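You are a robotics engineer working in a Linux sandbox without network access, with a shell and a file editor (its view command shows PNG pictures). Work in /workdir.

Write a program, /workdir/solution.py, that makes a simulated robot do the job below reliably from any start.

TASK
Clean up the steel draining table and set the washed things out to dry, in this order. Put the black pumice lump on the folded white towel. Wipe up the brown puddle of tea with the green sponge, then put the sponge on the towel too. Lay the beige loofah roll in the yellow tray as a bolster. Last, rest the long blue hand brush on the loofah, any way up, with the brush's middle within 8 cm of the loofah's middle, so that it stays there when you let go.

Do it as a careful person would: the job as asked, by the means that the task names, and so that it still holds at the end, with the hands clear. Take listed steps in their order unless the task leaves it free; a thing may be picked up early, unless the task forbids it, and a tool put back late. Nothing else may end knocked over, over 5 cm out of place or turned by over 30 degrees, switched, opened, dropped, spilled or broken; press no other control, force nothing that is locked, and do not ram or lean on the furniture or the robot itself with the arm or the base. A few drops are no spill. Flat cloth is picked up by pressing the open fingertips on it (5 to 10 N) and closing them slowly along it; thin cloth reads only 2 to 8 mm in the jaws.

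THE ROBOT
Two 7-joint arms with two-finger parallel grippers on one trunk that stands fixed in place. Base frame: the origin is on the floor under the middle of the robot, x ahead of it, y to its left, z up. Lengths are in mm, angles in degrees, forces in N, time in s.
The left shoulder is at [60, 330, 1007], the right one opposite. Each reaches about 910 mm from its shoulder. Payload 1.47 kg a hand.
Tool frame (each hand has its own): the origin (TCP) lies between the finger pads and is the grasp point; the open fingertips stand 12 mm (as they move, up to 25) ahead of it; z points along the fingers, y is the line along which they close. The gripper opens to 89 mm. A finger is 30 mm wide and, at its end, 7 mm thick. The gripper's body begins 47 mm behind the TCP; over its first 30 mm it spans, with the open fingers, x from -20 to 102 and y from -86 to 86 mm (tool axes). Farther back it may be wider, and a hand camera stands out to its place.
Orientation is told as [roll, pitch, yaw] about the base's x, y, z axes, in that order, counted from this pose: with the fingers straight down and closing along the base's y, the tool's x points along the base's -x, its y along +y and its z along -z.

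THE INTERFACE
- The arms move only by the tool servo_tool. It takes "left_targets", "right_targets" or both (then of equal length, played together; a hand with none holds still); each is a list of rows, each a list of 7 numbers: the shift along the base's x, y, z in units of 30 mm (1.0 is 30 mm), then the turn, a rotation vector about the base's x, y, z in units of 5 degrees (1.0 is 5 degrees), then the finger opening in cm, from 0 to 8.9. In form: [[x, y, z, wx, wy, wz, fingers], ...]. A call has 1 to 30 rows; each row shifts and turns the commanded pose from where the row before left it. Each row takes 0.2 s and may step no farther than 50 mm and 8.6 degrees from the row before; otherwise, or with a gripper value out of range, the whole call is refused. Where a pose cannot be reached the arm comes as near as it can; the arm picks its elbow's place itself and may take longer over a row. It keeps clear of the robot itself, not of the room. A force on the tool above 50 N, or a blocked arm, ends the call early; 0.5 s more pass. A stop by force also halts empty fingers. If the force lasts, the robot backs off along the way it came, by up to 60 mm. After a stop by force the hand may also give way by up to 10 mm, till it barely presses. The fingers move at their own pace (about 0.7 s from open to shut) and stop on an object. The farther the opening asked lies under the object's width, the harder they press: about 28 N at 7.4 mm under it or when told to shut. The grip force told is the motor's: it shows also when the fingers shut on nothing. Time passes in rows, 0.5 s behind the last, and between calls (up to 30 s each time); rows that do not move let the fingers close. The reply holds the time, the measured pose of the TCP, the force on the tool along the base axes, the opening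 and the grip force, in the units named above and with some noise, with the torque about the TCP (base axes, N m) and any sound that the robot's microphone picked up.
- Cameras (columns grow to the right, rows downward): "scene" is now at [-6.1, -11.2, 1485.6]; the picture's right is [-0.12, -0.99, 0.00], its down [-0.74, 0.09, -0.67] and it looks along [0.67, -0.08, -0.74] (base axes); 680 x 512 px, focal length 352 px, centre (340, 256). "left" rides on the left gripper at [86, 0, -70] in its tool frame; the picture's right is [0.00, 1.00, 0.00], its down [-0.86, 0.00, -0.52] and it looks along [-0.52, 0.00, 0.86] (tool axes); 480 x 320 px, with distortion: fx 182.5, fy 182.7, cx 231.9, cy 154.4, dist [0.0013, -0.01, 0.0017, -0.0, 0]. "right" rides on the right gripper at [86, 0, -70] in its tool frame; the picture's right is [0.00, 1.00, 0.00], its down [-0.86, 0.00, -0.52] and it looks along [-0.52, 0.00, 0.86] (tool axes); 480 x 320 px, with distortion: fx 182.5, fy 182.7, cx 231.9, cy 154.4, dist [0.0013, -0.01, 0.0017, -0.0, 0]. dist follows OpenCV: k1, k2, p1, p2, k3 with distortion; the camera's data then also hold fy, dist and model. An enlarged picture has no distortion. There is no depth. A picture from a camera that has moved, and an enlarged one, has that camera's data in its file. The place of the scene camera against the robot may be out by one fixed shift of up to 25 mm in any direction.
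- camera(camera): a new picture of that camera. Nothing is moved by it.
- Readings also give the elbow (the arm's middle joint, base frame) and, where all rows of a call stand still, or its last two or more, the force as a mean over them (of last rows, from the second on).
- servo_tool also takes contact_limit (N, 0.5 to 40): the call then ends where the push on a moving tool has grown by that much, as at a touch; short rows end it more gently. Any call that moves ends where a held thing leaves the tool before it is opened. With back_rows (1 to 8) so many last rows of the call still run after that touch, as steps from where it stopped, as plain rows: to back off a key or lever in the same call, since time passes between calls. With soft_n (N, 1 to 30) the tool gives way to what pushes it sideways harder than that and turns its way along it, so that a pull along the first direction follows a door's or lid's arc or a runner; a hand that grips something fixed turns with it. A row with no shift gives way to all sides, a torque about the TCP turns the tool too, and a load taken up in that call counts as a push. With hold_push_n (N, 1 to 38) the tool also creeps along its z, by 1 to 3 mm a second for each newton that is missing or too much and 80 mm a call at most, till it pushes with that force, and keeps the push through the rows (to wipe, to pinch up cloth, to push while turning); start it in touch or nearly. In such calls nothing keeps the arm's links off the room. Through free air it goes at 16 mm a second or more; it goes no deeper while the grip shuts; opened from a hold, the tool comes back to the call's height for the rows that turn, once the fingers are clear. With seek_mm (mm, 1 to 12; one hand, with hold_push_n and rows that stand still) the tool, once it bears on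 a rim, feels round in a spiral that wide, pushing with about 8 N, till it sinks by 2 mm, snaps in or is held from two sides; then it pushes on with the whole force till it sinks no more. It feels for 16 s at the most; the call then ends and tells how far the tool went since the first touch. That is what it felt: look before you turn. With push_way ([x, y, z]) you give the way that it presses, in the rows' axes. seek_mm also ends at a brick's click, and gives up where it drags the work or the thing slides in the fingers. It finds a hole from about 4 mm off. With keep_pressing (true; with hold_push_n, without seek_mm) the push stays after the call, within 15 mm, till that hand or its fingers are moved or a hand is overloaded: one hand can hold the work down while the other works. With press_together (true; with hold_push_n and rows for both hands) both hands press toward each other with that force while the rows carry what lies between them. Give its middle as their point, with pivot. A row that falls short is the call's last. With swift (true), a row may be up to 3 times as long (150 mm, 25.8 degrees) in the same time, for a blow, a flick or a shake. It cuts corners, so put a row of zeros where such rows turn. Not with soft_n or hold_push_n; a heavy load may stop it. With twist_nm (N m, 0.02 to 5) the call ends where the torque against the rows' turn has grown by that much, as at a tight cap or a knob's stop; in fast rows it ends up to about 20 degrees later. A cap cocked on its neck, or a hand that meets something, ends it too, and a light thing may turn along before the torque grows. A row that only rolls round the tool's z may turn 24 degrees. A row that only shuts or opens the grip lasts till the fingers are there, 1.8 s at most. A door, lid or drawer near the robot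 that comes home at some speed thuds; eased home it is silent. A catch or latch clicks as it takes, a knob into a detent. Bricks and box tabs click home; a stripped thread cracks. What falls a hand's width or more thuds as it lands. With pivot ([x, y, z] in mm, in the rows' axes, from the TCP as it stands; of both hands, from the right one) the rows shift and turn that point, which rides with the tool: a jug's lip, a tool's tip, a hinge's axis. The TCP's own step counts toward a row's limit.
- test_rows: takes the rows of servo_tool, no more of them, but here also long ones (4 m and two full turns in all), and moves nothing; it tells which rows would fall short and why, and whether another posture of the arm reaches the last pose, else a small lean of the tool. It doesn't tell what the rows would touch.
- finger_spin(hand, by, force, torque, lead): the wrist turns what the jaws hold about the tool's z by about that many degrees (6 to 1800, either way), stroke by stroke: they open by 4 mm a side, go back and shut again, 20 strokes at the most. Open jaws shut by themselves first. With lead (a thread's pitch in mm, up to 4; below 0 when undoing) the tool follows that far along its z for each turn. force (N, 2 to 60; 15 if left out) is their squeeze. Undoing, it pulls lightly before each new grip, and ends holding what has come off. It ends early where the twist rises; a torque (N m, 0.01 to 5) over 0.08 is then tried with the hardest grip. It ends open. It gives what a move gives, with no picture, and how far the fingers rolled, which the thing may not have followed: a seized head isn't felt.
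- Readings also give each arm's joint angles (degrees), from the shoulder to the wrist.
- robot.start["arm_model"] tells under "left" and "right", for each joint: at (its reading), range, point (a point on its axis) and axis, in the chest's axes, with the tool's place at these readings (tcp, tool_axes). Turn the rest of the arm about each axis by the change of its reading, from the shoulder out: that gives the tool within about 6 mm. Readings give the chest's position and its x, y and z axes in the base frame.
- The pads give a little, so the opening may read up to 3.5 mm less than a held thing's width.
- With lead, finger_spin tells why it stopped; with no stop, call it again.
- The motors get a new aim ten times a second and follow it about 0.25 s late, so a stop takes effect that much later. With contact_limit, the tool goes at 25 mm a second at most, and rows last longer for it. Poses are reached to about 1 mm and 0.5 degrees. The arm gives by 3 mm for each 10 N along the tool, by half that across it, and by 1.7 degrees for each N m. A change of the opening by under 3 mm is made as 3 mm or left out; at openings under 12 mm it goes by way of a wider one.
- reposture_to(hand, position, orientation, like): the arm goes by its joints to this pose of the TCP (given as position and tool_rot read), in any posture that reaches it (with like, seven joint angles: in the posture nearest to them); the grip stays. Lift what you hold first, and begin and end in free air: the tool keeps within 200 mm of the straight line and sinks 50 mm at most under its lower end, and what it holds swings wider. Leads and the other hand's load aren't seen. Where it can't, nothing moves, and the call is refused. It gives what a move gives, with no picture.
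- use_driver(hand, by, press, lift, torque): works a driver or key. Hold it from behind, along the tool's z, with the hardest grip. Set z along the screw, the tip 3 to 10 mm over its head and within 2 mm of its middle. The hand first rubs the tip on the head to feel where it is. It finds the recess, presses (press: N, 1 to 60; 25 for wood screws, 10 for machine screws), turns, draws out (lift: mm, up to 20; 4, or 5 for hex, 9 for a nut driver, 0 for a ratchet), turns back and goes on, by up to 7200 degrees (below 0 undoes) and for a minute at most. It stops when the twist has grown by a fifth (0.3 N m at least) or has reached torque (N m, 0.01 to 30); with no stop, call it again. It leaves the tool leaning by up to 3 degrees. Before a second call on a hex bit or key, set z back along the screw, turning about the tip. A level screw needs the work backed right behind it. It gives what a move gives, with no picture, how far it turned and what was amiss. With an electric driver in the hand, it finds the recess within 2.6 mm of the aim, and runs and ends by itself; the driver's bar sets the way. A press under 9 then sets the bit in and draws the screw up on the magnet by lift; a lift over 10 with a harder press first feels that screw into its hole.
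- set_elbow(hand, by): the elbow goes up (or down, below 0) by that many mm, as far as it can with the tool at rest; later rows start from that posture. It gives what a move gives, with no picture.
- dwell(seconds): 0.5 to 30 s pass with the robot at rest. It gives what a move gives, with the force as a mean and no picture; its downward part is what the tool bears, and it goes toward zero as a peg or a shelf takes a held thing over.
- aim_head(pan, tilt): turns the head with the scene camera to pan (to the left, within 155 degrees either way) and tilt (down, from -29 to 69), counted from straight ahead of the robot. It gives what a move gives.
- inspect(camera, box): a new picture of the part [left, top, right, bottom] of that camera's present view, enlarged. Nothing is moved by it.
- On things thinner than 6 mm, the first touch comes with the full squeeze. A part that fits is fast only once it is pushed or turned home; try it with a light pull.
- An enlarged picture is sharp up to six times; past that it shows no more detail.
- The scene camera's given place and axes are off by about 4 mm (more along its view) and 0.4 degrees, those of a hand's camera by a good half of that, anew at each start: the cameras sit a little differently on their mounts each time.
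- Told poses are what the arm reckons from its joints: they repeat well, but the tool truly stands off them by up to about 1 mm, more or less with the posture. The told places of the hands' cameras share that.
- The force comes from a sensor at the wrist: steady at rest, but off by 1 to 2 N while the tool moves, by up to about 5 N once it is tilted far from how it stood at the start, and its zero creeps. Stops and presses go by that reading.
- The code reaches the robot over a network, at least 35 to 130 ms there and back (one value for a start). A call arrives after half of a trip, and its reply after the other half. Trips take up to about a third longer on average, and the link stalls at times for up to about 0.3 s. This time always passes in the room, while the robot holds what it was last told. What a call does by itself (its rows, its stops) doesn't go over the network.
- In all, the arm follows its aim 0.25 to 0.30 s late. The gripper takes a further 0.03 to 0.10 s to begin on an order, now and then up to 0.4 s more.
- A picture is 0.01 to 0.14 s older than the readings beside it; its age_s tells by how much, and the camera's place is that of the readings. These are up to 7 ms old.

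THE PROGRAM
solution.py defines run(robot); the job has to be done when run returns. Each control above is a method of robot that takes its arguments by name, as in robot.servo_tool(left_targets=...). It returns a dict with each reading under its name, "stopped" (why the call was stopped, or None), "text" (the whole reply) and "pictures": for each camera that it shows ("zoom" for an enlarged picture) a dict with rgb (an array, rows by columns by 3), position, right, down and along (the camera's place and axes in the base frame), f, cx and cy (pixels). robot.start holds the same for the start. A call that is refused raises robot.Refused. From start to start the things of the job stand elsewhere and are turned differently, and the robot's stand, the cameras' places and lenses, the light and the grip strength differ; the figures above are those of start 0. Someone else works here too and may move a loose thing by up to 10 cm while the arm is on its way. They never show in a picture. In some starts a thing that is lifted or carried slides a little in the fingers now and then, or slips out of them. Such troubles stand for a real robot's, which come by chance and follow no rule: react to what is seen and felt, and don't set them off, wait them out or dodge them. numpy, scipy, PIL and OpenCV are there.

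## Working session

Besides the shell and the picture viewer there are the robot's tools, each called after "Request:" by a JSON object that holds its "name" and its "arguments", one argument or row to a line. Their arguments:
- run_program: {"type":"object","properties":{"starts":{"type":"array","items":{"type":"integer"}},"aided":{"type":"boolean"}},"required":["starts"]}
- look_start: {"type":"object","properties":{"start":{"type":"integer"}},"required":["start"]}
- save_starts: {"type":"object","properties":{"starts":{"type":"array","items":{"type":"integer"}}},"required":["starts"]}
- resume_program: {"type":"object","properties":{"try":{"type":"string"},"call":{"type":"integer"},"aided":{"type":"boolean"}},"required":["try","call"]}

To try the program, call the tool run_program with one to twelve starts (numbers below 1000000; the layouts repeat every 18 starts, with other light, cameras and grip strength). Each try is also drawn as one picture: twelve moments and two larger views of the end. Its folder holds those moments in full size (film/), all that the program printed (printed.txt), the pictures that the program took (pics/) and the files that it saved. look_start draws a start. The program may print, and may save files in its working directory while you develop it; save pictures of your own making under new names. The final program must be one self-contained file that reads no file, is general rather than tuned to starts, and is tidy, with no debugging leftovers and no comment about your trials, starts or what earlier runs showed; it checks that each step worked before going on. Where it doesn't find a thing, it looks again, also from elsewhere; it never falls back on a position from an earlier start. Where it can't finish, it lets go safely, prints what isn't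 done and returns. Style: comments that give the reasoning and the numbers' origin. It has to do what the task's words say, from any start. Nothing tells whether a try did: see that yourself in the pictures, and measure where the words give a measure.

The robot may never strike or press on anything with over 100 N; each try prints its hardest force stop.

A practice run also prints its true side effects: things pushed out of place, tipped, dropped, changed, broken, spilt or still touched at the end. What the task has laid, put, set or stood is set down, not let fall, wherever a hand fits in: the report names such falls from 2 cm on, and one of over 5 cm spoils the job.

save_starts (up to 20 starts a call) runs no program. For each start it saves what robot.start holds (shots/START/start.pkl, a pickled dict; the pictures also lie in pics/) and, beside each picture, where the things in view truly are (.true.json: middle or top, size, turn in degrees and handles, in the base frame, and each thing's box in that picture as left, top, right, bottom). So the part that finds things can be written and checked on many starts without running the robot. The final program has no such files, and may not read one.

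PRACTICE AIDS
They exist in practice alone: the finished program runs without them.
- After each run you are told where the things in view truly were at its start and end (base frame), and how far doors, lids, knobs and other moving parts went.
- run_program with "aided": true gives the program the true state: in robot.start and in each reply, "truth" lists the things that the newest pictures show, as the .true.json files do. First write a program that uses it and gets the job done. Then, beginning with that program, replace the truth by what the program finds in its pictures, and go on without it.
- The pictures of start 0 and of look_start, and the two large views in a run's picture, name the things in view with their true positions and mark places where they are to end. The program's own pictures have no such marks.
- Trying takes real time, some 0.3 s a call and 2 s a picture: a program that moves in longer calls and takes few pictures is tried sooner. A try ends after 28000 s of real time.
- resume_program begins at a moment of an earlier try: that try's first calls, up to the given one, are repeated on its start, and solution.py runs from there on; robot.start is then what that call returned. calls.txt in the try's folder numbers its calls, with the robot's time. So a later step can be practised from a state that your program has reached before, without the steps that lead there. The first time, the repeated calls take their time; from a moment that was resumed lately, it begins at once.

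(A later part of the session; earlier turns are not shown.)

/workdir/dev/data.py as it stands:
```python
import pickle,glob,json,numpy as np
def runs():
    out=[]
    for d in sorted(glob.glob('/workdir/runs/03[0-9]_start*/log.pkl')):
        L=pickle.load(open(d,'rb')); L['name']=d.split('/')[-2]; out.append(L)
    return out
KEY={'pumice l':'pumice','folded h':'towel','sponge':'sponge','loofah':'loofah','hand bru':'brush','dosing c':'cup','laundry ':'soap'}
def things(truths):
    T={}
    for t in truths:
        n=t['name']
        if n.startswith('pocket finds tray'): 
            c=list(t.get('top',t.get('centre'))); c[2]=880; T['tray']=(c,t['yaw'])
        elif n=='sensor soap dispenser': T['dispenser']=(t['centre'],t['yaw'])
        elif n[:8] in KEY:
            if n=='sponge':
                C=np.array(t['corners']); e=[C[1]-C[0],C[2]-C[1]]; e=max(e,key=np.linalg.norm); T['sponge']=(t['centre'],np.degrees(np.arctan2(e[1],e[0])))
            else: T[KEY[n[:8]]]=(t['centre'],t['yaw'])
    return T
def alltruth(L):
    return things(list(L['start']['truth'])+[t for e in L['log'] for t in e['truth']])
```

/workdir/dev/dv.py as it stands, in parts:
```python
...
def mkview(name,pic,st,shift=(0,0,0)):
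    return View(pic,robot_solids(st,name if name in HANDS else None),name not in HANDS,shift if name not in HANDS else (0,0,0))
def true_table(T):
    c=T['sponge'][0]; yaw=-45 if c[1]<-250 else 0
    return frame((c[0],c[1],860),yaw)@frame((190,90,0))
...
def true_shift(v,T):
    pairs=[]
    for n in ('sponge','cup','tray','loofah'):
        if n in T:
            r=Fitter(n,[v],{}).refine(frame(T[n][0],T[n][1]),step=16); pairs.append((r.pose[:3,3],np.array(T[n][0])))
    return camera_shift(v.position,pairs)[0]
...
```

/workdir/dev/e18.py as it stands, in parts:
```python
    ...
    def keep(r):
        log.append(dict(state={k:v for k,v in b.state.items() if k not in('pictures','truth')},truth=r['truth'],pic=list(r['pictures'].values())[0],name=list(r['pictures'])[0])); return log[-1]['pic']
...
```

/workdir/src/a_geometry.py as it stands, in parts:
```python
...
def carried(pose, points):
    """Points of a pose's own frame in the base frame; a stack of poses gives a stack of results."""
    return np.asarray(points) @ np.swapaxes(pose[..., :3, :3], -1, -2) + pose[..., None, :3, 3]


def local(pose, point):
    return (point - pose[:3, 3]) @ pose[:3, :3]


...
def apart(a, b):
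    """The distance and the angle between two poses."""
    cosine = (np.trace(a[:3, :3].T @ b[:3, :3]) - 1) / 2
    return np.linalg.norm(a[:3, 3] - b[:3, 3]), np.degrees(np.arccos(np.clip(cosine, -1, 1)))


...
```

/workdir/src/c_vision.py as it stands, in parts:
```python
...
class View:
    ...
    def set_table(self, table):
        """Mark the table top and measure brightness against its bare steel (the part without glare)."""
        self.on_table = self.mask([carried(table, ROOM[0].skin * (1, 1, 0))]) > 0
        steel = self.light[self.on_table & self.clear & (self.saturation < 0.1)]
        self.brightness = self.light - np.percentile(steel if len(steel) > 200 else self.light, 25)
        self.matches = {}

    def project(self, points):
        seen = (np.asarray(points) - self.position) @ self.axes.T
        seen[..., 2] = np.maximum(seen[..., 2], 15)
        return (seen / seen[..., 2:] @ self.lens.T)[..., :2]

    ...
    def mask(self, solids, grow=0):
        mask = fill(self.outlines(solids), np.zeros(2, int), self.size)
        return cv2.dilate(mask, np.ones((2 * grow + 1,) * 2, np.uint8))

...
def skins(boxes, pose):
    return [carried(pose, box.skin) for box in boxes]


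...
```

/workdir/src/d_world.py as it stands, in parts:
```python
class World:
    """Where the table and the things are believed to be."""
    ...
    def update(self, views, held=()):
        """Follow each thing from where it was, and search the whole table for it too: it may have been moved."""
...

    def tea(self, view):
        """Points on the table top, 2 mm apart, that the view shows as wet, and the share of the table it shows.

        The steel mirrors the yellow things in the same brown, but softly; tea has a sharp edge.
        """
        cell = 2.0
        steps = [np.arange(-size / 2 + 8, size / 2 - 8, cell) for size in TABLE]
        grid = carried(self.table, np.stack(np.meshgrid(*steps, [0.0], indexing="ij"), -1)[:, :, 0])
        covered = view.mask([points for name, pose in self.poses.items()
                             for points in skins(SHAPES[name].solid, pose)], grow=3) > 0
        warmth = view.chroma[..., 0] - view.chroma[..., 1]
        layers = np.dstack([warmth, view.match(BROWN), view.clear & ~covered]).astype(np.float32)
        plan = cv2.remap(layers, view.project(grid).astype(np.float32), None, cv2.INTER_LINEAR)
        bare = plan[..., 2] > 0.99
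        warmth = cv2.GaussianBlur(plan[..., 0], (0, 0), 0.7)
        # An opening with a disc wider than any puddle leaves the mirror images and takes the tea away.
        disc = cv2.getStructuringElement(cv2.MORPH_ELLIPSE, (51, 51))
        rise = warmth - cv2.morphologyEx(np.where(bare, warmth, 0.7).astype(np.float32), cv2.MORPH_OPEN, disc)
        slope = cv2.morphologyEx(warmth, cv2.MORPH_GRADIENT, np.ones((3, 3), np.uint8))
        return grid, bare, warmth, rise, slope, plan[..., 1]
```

View /workdir/runs/028_start13/film.png

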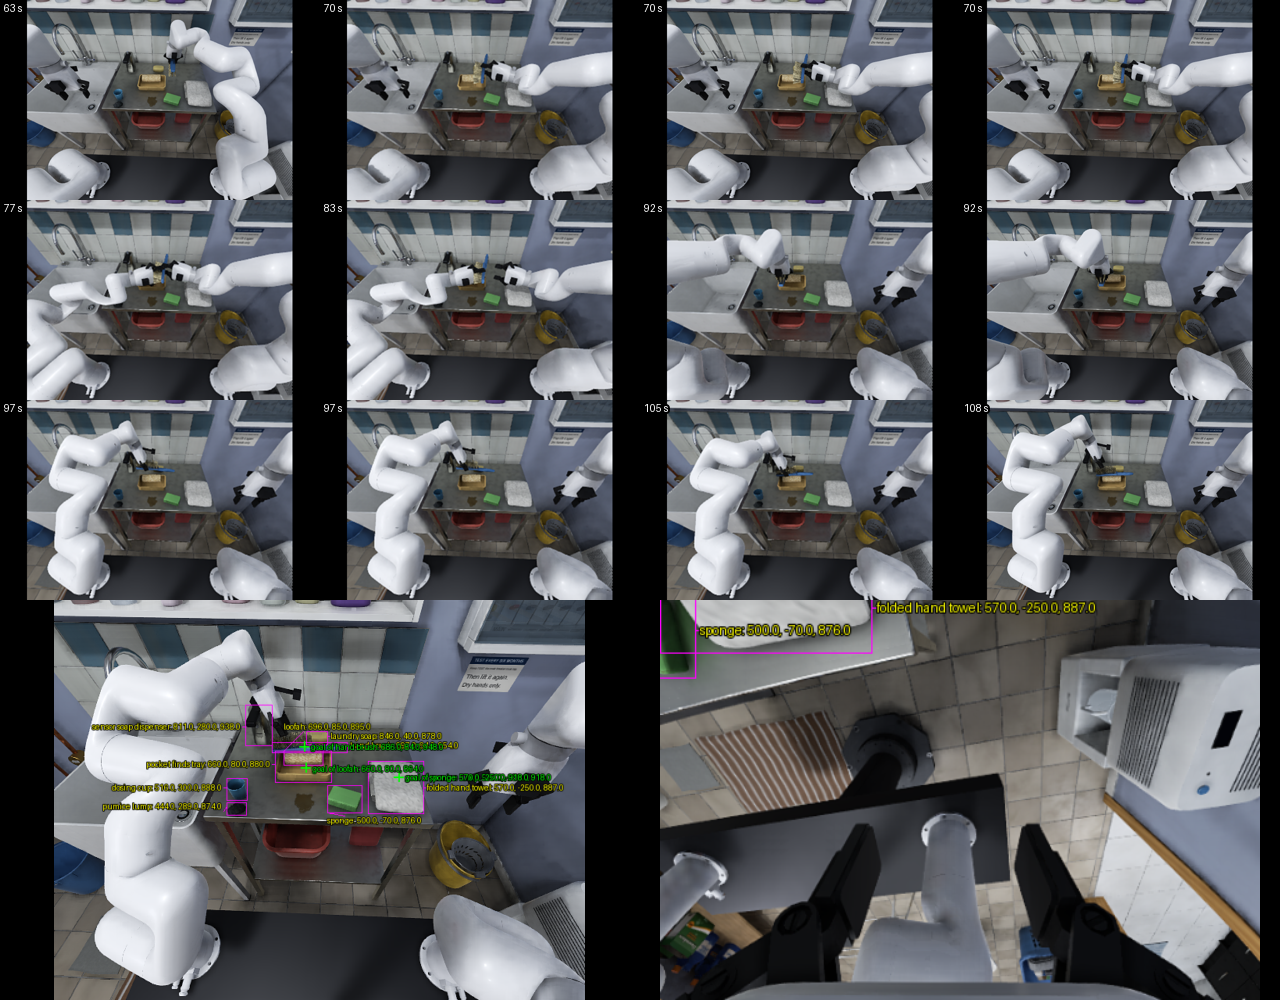

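```bash
cd /workdir && tail -n 5 runs/029_start13/printed.txt | cut -c1-1500; grep -l test_rows runs/*/solution.py; cat dev/e2.py; cut -c1-600 runs/003_start1/printed.txt | head -40; cat dev/e1.py; cut -c1-400 runs/002_start0/printed.txt | head -60
```

```text
head pan, tilt: [2.5, 50.1]
move right [496. 137. 942.] err [-2.3  1.1 -4.5] 0.1 st [594. -47.] q [42.7, 36.3, 6.8, 71.1, -4.4, 73.5, 49.7] F [-0.2, 0.0, -0.2] open 43.6 6.9
move right [ 500. -150. 1000.] err [0.4 0.  0.2] 0.3 st [466. -22.] q [23.1, 0.2, -0.9, 111.2, 0.1, 68.8, 21.9] F [-0.2, 0.1, 0.0] open 43.6 6.9
[{'name': 'pumice lump', 'centre': [444.0, 289.0, 874.0], 'size': [40.0, 40.0, 28.0], 'yaw': -61.0, 'tilt': 0, 'foot_top_z': [860.0, 888.0]}, {'name': 'folded hand towel', 'centre': [570.0, -250.0, 887.0], 'size': [238.0, 176.0, 55.0], 'yaw': 180.0, 'tilt': 0, 'foot_top_z': [850.0, 923.0]}, {'name': 'sponge', 'centre': [500.0, -150.0, 975.0], 'corners': [[452.0, -184.0, 973.0], [548.0, -184.0, 963.0], [549.0, -117.0, 978.0], [453.0, -116.0, 963.0]], 'top_z': 993.0}, {'name': 'loofah', 'centre': [664.0, 321.0, 891.0], 'size': [151.0, 61.0, 61.0], 'yaw': 77.0, 'tilt': 0, 'foot_top_z': [860.0, 921.0]}, {'name': 'pocket finds tray inside', 'top': [660.0, 80.0, 864.0], 'size': [176.0, 116.0], 'yaw': -90.0}, {'name': 'hand brush', 'centre': [781.0, -70.0, 899.0], 'size': [284.0, 36.0, 78.0], 'yaw': 180.0, 'tilt': 0, 'foot_top_z': [860.0, 938.0], 'handles': [[865.0, -70.0, 923.0]]}, {'name': 'dosing cup', 'centre': [516.0, 300.0, 888.0], 'size': [60.0, 57.0, 55.0], 'yaw': 180.0, 'tilt': 0, 'foot_top_z': [860.0, 915.0]}, {'name': 'pocket finds tray', 'centre': [660.0, 80.0, 880.0], 'size': [200.0, 140.0, 40.0], 'yaw': -90.0, 'tilt': 0, 'foot_top_z': [860.0, 900.0]}, {'name': 'laundry soap', 'centre': [846.0,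 40.0, 878.0], 'size': [95.0, 59.0, 36.0], 'yaw': -90.0, 'tilt': 0, 'foot_top_z': [860.0, 896.0]}]
{'stopped': None, 'text': 'right hand would fall short: row 1 (row 1: the arm is stretched; short by 385.0 mm and 0.0 degrees; no clear posture reaches the last pose from here)', 'right hand would fall short': 'row 1 (row 1: the arm is stretched; short by 385.0 mm and 0.0 degrees; no clear posture reaches the last pose from here)', 'truth': [{'name': 'pumice lump', 'centre': [444.0, 289.0, 874.0], 'size': [40.0, 40.0, 28.0], 'yaw': -61.0, 'tilt': 0, 'foot_top_z': [860.0, 888.0]}, {'name': 'folded hand towel', 'centre': [570.0, -250.0, 887.0], 'size': [238.0, 176.0, 55.0], 'yaw': 180.0, 'tilt': 0, 'foot_top_z': [850.0, 923.0]}, {'name': 'sponge', 'centre': [500.0, -151.0, 975.0], 'corners': [[452.0, -185.0, 973.0], [548.0, -185.0, 963.0], [549.0, -117.0, 978.0], [453.0, -117.0, 963.0]], 'top_z': 993.0}, {'name': 'loofah', 'centre': [664.0, 321.0, 891.0], 'size': [151.0, 61.0, 61.0], 'yaw': 77.0, 'tilt': 0, 'foot_top_z': [860.0, 921.0]}, {'name': 'pocket finds tray inside', 'top': [660.0, 80.0, 864.0], 'size': [176.0, 116.0], 'yaw': -90.0}, {'name': 'hand brush', 'centre': [781.0, -70.0, 899.0], 'size': [284.0, 36.0, 78.0], 'yaw': 180.0, 'tilt': 0, 'foot_top_z': [860.0, 938.0], 'handles': [[865.0, -70.0, 923.0]]}, {'name': 'dosing cup', 'centre': [516.0, 300.0, 888.0], 'size': [60.0, 57.0, 55.0], 'yaw': 180.0, 'tilt': 0, 'foot_top_z': [860.0, 915.0]}, {'name': 'pocket finds tray', 'centre': [660.0, 80.0, 880.0], 'size': [200.0, 140.0, 40.0], 'yaw': -90.0, 'tilt': 0, 'foot_top_z
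runs/002_start0/solution.py
runs/029_start13/solution.py
def run(robot):
    b=Bot(robot)
    for pan,tilt in ((-80,35),(-130,35),(70,30),(0,15)):
        robot.aim_head(pan=pan,tilt=tilt); robot.camera(camera='scene')
move left [ 300.  520. 1130.] err [ 0.5  1.7 -0.8] 0.3 st [436.  -0.] q [-20.7, -32.4, -11.8, 119.0, -6.5, 92.7, 6.8] F [-0.2, 0.0, -0.5] open 88.8 0.0
move right [ 300. -520. 1130.] err [ 5.2 11.5 -1.6] 5.8 st [436.   0.] q [-23.9, -33.8, -6.3, 121.0, -6.9, 91.3, 4.0] F [1.4, 24.7, -2.3] open 88.8 0.1
[{'name': 'pumice lump', 'centre': [438.0, 420.0, 874.0], 'size': [40.0, 40.0, 28.0], 'yaw': -67.0, 'tilt': 0, 'foot_top_z': [860.0, 888.0]}, {'name': 'folded hand towel', 'centre': [570.0, -200.0, 887.0], 'size': [238.0, 176.0, 55.0], 'yaw': 180.0, 'tilt': 0, 'foot_top_z': [850.0, 923.0]}, {'name': 'sponge', 'centre': [500.0, -20.0, 876.0], 'corners': [[514.0, -79.0, 874.0], [548.0, 16.0, 878.0], [486.0, 38.0, 878.0], [452.0, -56.0, 878.0]], 'top_z': 892.0}, {'name': 'loofah', 'centre': [638.0, 357.0, 891.0], 'size': [151.0, 61.0, 61.0], 'yaw': 65.0, 'tilt': 0, 'foot_top_z': [860.0, 921.0]}, 
move right [ 650. -100. 1080.] err [ -3.5 -10.7   1. ] 5.9 st [555. -12.] q [2.5, 15.4, 21.4, 86.1, -6.9, 61.0, 18.5] F [0.2, 0.2, -0.4] open 88.8 0.0
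move right [ 780. -140. 1020.] err [ 0.2 -0.2 -0.3] 0.3 st [568.   6.] q [-1.0, 32.0, 19.9, 80.9, -11.5, 33.9, 0.7] F [0.6, 0.3, -0.6] open 88.8 0.1
move right [ 500.  -20. 1050.] err [-0.4 -0.4  0. ] 0.5 st [546. -35.] q [15.0, 12.4, 23.3, 89.0, -5.4, 79.4, 38.5] F [0.5, 0.4, -0.2] open 88.8 0.0
move left [ 500.  300. 1050.] err [ 1.5 -1.2 -0.5] 0.3 st [466. -86.] q [13.2, -7.4, -8.4, 111.4, -1.4, 75.9, -84.7] F [-0.3, -0.2, -0.2] open 88.8 0.0
time_s: 32.2
left_position: [501.5, 298.8, 1049.5]
left_tool_rot: [-0.1, -0.3, 90.1]
left_wrist_force: [-0.3, -0.2, -0.2]
left_moment: [0.02, -0.05, 0.0]
left_opening: 88.8
left_grasp_force: 0.0
left_joint angles: [13.2, -7.4, -8.4, 111.4, -1.4, 75.9, -84.7]
left_elbow: [74.9, 333.9, 1303.9]
right_position: [499.7, -20.4, 1049.8]
right_tool_rot: [0.2, 0.4, -179.7]
right_wrist_force: [0.2, 0.5, 0.0]
right_moment: [-0.07, 0.03, 0.0]
right_opening: 88.8
right_grasp_force: 0.0
right_joint angles: [15.0, 12.5, 23.3, 89.0, -5.3, 79.4, 38.5]
right_elbow: [160.9, -281.1, 1283.0]
left joints allow a turn about the tool's z of: [90.0, -260.0]
chest position: [0.2, 0.0, 1007.1]
chest axes: [[1.0, 0.0, 0.0], [0.0, 1.0, 0.0], [0.0, 0.0, 1.0]]
head pan, tilt: [5.6, 44.7]
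move left [ 660.  300. 1100.] err [-0.9  0.9  0.9] 0.4 st [493.  -8.] q [9.3, 1.6, -7.9, 104.8, 6.9, 43.9, -12.3] F [-0.4, -0.1, -0.6] open 88.8 0.1
def run(robot):
    b=Bot(robot)
    b.move('left', tool((300,520,1130),38))
    b.move('right', tool((300,-520,1130),-38))
    robot.camera(camera='scene')
    r=robot.camera(camera='scene'); p=r['pictures']['scene']
    def box(c,h):
        d=np.array(c)-p['position']; z=d@p['along']; u=p['cx']+p['f']*(d@p['right'])/z; v=p['cy']+p['f']*(d@p['down'])/z
        w=p['f']*h/z
        return [int(u-w),int(v-w*.75),int(u+w),int(v+w*.75)]
    br=truth(r,'hand brush'); print(r['truth'])
    robot.inspect(camera='scene',box=box(br['centre'],170))
    robot.inspect(camera='scene',box=box((802,330,955),170))
    b.move('right', tool((650,-100,1080),10,20))
    robot.camera(camera='right'); robot.inspect(camera='right',box=[60,0,420,240])
    b.move('right', tool((780,-140,1020),20,35))
    robot.camera(camera='right'); robot.inspect(camera='right',box=[60,0,420,240])
    b.move('right', tool((500,-20,1050),0,0))
    b.move('left', tool((500,300,1050),-90,0))
    robot.camera(camera='left'); robot.camera(camera='right'); robot.camera(camera='scene')
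    print(b.state['text'])
    b.move('left', tool((660,300,1100),-10,30))
    robot.camera(camera='left')
['Refused', 'start']
{'name': 'pumice lump', 'centre': [646.0, 326.0, 874.0], 'size': [40.0, 40.0, 28.0], 'yaw': 147.0, 'tilt': 0, 'foot_top_z': [860.0, 888.0]}
{'name': 'folded hand towel', 'centre': [666.0, -302.0, 887.0], 'size': [238.0, 176.0, 55.0], 'yaw': -88.0, 'tilt': 0, 'foot_top_z': [850.0, 923.0]}
{'name': 'sponge', 'centre': [500.0, -120.0, 876.0], 'corners': [[514.0, -179.0, 874.0], [548.0, -84.0, 878.0], [486.0, -62.0, 878.0], [452.0, -156.0, 878.0]], 'top_z': 892.0}
{'name': 'loofah', 'centre': [719.0, 180.0, 891.0], 'size': [151.0, 61.0, 61.0], 'yaw': 180.0, 'tilt': 0, 'foot_top_z': [860.0, 921.0]}
{'name': 'pocket finds tray inside', 'top': [735.0, 31.0, 864.0], 'size': [176.0, 116.0], 'yaw': -20.0}
{'name': 'hand brush', 'centre': [830.0, -120.0, 899.0], 'size': [284.0, 36.0, 78.0], 'yaw': 180.0, 'tilt': 0, 'foot_top_z': [860.0, 938.0], 'handles': [[914.0, -120.0, 923.0]]}
time_s: 2.8
left_position: [356.2, 599.8, 1126.5]
left_tool_rot: [0.0, 0.0, 0.0]
left_wrist_force: [0.1, 0.0, 0.1]
left_moment: [0.0, 0.0, 0.0]
left_opening: 88.8
left_grasp_force: 0.0
left_joint angles: [-38.6, -14.0, -3.1, 105.3, -0.7, 88.6, 138.3]
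left_elbow: [43.1, 320.0, 1304.0]
right_position: [348.6, -494.2, 1109.1]
right_tool_rot: [0.0, 0.0, 0.0]
right_wrist_force: [0.0, -0.5, 0.0]
right_moment: [0.07, -0.01, 0.0]
right_opening: 88.8
right_grasp_force: 0.1
right_joint angles: [56.4, -57.9, -45.2, 115.8, -39.2, 107.8, -165.7]
right_elbow: [-34.9, -540.9, 1194.2]
right joints allow a turn about the tool's z of: [360.0, -40.0]
chest position: [-0.0, 0.1, 1007.0]
chest axes: [[1.0, 0.0, 0.0], [0.0, 1.0, 0.0], [0.0, 0.0, 1.0]]
head pan, tilt: [-6.7, 47.9]
dict_keys(['stopped', 'text', 'time_s', 'left_position', 'left_tool_rot', 'left_wrist_force', 'left_moment', 'left_opening', 'left_grasp_force', 'left_joint angles', 'left_elbow', 'right_position', 'right_tool_rot', 'right_wrist_force', 'right_moment', 'right_opening', 'right_grasp_force', 'right_joint angles', 'right_elbow', "right joints allow a turn about the tool's z of", 'chest position', 'ch
taken dict_keys(['scene'])
[130, 100, 510, 330] {'position': array([  -6.2,  -11.2, 1485.6]), 'right': array([-0.1164, -0.9932,  0.    ]), 'down': array([-0.7365,  0.0863, -0.6709]), 'along': array([ 0.6663, -0.0781, -0.7415]), 'f': 630.1, 'cx': 375.8, 'cy': 329.4, 'age_s': 0.094, 'rgb': (512, 680, 3)}
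[300, 125, 400, 215] {'position': array([  -6.1,  -11.2, 1485.6]), 'right': array([-0.1164, -0.9932,  0.    ]), 'down': array([-0.7365,  0.0863, -0.6709]), 'along': array([ 0.6663, -0.0781, -0.7416]), 'f': 2003.2, 'cx': 283.1, 'cy': 745.2, 'age_s': 0.098, 'rgb': (512, 680, 3)}
[200, 160, 340, 250] {'position': array([  -6.1,  -11.2, 1485.6]), 'right': array([-0.1164, -0.9932,  0.    ]), 'down': array([-0.7365,  0.0863, -0.6709]), 'along': array([ 0.6663, -0.0781, -0.7416]), 'f': 1710.3, 'cx': 680.0, 'cy': 503.7, 'age_s': 0.101, 'rgb': (512, 680, 3)}
[150, 210, 230, 280] {'position': array([  -6.1,  -11.2, 1485.6]), 'right': array([-0.1164, -0.9932,  0.    ]), 'down': array([-0.7365,  0.0863, -0.6709]), 'along': array([ 0.6663, -0.0781, -0.7416]), 'f': 2575.5, 'cx': 1437.1, 'cy': 336.5, 'age_s': 0.105, 'rgb': (512, 680, 3)}
[270, 235, 400, 305] {'position': array([  -6.1,  -11.2, 1485.6]), 'right': array([-0.1164, -0.9932,  0.    ]), 'down': array([-0.7365,  0.0863, -0.6709]), 'along': array([ 0.6663, -0.0781, -0.7416]), 'f': 1841.9, 'cx': 366.2, 'cy': 182.8, 'age_s': 0.109, 'rgb': (512, 680, 3)}
[360, 170, 470, 250] {'position': array([  -6.1,  -11.2, 1485.6]), 'right': array([-0.1164, -0.9932,  0.    ]), 'down': array([-0.7365,  0.0863, -0.6709]), 'along': array([ 0.6663, -0.0781, -0.7416]), 'f': 2176.8, 'cx': -123.6, 'cy': 540.4, 'age_s': 0.112, 'rgb': (512, 680, 3)}
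{'position': array([ 262.5, -493.6, 1179.5]), 'right': array([-1.8e-03,  1.0e+00,  6.0e-04]), 'down': array([0.8558, 0.0012, 0.5173]), 'along': array([ 0.5173,  0.0014, -0.8558]), 'f': 272.6, 'cx': 67.3, 'cy': 85.7, 'age_s': 0.122, 'rgb': (320, 480, 3)}
1.49 times; it has an f, cx and cy of its own
{'stopped': None, 'text': 'right hand would fall short: row 1, 2 (row 1: joint 7 at its end (1 is at the shoulder); short by 90.0 mm and 0.0 degrees; no clear posture reaches the last pose from here)', 'right hand would fall short': 'row 1, 2 (row 1: joint 7 at its end (1 is at the shoulder); short by 90.0 mm and 0.0 degrees; no clear posture reaches the last pose from here)', 'truth': [{'name': '
time_s: 4.8
left_position: [356.2, 599.8, 1126.5]
left_tool_rot: [0.0, 0.0, 0.0]
left_wrist_force: [0.0, -0.1, 0.1]
left_moment: [0.01, 0.0, 0.0]
left_opening: 88.8
left_grasp_force: 0.1
left_joint angles: [-38.6, -14.0, -3.1, 105.3, -0.7, 88.6, 138.3]
left_elbow: [43.1, 320.0, 1304.0]
right_position: [348.5, -494.1, 1109.1]
right_tool_rot: [0.0, 0.0, 0.0]
right_wrist_force: [0.3, -0.1, 0.1]
right_moment: [0.01, 0.03, 0.01]
right_opening: 88.8
right_grasp_force: 0.0
right_joint angles: [56.4, -57.9, -45.2, 115.8, -39.2, 107.8, -165.7]
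right_elbow: [-34.9, -540.9, 1194.2]
chest position: [-0.0, 0.1, 1007.0]
chest axes: [[1.0, 0.0, 0.0], [0.0, 1.0, 0.0], [0.0, 0.0, 1.0]]
head pan, tilt: [0.0, 19.9] dict_keys([])
time_s: 5.9
```

```bash
cd /workdir && cat > dev/t7.py <<'EOF'
exec(open('/workdir/dev/dv.py').read())
import pickle
ims=[]; keep=[]
for L in data.runs():
    T=data.alltruth(L); W=true_table(T)
    es=[e for e in L['log'] if e['name']=='zoom']
    if not es: print(L['name'],[e['name'] for e in L['log']]); continue
    e=es[0]
    v=mkview('zoom',e['pic'],e['state']); v.set_table(W); v.position+=true_shift(v,T); v.set_table(W)
    w=World(W); w.update([v])
    grid,bare,warmth,rise,slope,br=w.tea(v)
    keep.append((L['name'],grid,bare,warmth,rise,slope,br,W))
    wet=((rise>0.15)&bare).astype(np.uint8)
    n,lab=cv2.connectedComponents(wet); out=[]
    for k in range(1,n):
        c=(lab==k).astype(np.uint8)
        if c.sum()<8: continue
        rim=(cv2.morphologyEx(c,cv2.MORPH_GRADIENT,np.ones((3,3),np.uint8))>0)&bare
        p=local(W,grid[c>0].mean(0))
        out.append('(%d,%d) n%d rise%.2f sl%.2f br%.1f|'%(p[0],p[1],c.sum(),np.median(rise[c>0]),np.median(slope[rim]),np.median(br[c>0])))
    print(L['name'],*out)
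pickle.dump(keep,open('v/tea.pkl','wb'))
EOF
python3 dev/t7.py
```

```text
030_start18 (-197,47) n1074 rise0.41 sl0.23 br1.0|
030_start19 (-197,48) n1079 rise0.40 sl0.23 br1.0| (-95,228) n22 rise0.16 sl0.04 br1.0|
030_start20 (-197,49) n1077 rise0.41 sl0.23 br1.0| (-78,209) n162 rise0.23 sl0.07 br0.8|
030_start21 (-196,48) n923 rise0.25 sl0.15 br1.0| (-84,154) n97 rise0.18 sl0.04 br0.7| (157,10) n88 rise0.18 sl0.03 br0.5|
030_start22 (-197,47) n1071 rise0.34 sl0.22 br1.0|
030_start28 (-197,46) n904 rise0.21 sl0.15 br1.0| (52,-39) n10 rise0.19 sl0.24 br1.0| (77,155) n48 rise0.24 sl0.17 br1.0|
031_start23 (-197,48) n1089 rise0.42 sl0.22 br1.0| (-67,202) n325 rise0.19 sl0.05 br0.2| (-67,358) n63 rise0.16 sl0.01 br-1.0| (256,22) n540 rise0.26 sl0.02 br0.4|
031_start24 (-196,48) n950 rise0.34 sl0.15 br1.0|
031_start25 (-197,47) n939 rise0.29 sl0.15 br1.0| (138,46) n21 rise0.18 sl0.07 br0.7|
031_start26 (-194,48) n926 rise0.24 sl0.14 br1.0|
031_start27 (-198,49) n1059 rise0.39 sl0.23 br1.0|
031_start29 (-196,49) n889 rise0.28 sl0.15 br1.0| (144,34) n116 rise0.19 sl0.07 br0.9|
031_start30 (-198,47) n1069 rise0.35 sl0.22 br1.0| (-80,236) n45 rise0.16 sl0.02 br1.0| (188,101) n25 rise0.20 sl0.15 br0.9|
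031_start31 (-197,49) n1069 rise0.38 sl0.22 br1.0| (-109,352) n14 rise0.16 sl0.03 br-1.0| (-85,244) n240 rise0.17 sl0.03 br0.4| (-82,336) n29 rise0.17 sl0.06 br-0.3| (121,11) n126 rise0.22 sl0.07 br0.4|
031_start46 (-197,47) n882 rise0.21 sl0.15 br1.0| (72,158) n44 rise0.21 sl0.17 br0.9|
```

```bash
cd /workdir && python3 - <<'EOF'
import re
s=open('src/d_world.py').read()
i=s.index('    def tea(self, view):')
s=s[:i]+'''    def tea(self, view):
        """The patches of tea in a view, plainest first, and the part of the table that the view shows.
        Both are points on the table top, 2 mm apart."""
        steps = [np.arange(-size / 2 + 8, size / 2 - 8, 2.0) for size in TABLE]
        grid = carried(self.table, np.stack(np.meshgrid(*steps, [0.0], indexing="ij"), -1)[:, :, 0])
        covered = view.mask([points for name, pose in self.poses.items()
                             for points in skins(SHAPES[name].solid, pose)], grow=4) > 0
        layers = np.dstack([view.chroma[..., 0] - view.chroma[..., 1], view.clear & ~covered]).astype(np.float32)
        plan = cv2.remap(layers, view.project(grid).astype(np.float32), None, cv2.INTER_LINEAR)
        warmth, bare = cv2.GaussianBlur(plan[..., 0], (0, 0), 0.7), plan[..., 1] > 0.99

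        # An opening with a 100 mm disc takes a puddle away and leaves the tint of the steel round it.
        disc, cross = cv2.getStructuringElement(cv2.MORPH_ELLIPSE, (51, 51)), np.ones((3, 3), np.uint8)
        rise = warmth - cv2.morphologyEx(np.where(bare, warmth, 0.7).astype(np.float32), cv2.MORPH_OPEN, disc)
        # The steel mirrors the yellow things in the same brown, but softly. Over two cells the warmth
        # changes by 0.14 or more at the edge of tea and by 0.07 at most at that of a mirror image.
        sharpness = (cv2.morphologyEx(warmth, cv2.MORPH_GRADIENT, cross) - 0.09) * bare
        patches = []
        for level in (0.09, 0.13, 0.18, 0.24):
            count, labels, stats, _ = cv2.connectedComponentsWithStats(((rise > level) & bare).astype(np.uint8))
            for label in np.flatnonzero(stats[1:, cv2.CC_STAT_AREA] >= 6) + 1:
                patch = labels == label
                rim = cv2.morphologyEx(patch.astype(np.uint8), cv2.MORPH_GRADIENT, cross) > 0
                patches.append((sharpness[rim].sum(), patch))
        taken, found = np.zeros_like(bare), []
        for score, patch in sorted(patches, key=lambda entry: -entry[0]):
            if score > 0 and not taken[patch].any():
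                taken |= patch
                found.append(grid[patch])
        return found, grid[bare]
'''
open('src/d_world.py','w').write(s)
EOF
cat > dev/t7.py <<'EOF'
exec(open('/workdir/dev/dv.py').read())
for L in data.runs():
    T=data.alltruth(L); W=true_table(T)
    e=[e for e in L['log'] if e['name']=='zoom'][0]
    v=mkview('zoom',e['pic'],e['state']); v.set_table(W); v.position+=true_shift(v,T); v.set_table(W)
    w=World(W); w.update([v])
    found,bare=w.tea(v)
    print(L['name'],[(len(p),*local(W,p.mean(0))[:2].round().astype(int).tolist(),*np.ptp(local(W,p),axis=0)[:2].round().astype(int).tolist()) for p in found])
EOF
python3 dev/t7.py
```

```text
030_start18 [(1043, -197, 48, 84, 66)]
030_start19 [(1038, -198, 49, 84, 64)]
030_start20 [(1035, -198, 50, 82, 66)]
030_start21 [(957, -196, 48, 78, 62)]
030_start22 [(1035, -198, 47, 84, 64)]
030_start28 [(950, -198, 46, 78, 62), (43, 79, 152, 6, 30), (9, 56, -37, 4, 8)]
031_start23 [(990, -197, 49, 82, 64)]
031_start24 [(976, -197, 48, 80, 66)]
031_start25 [(971, -198, 47, 80, 64)]
031_start26 [(967, -195, 48, 82, 64)]
031_start27 [(1027, -198, 49, 84, 64)]
031_start29 [(932, -196, 49, 78, 64), (11, 151, 56, 2, 12)]
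031_start30 [(1038, -198, 47, 84, 64), (21, 191, 100, 4, 18)]
031_start31 [(1023, -198, 49, 84, 64), (52, -81, 334, 14, 26)]
031_start46 [(953, -198, 47, 78, 64), (31, 74, 157, 4, 30)]
```

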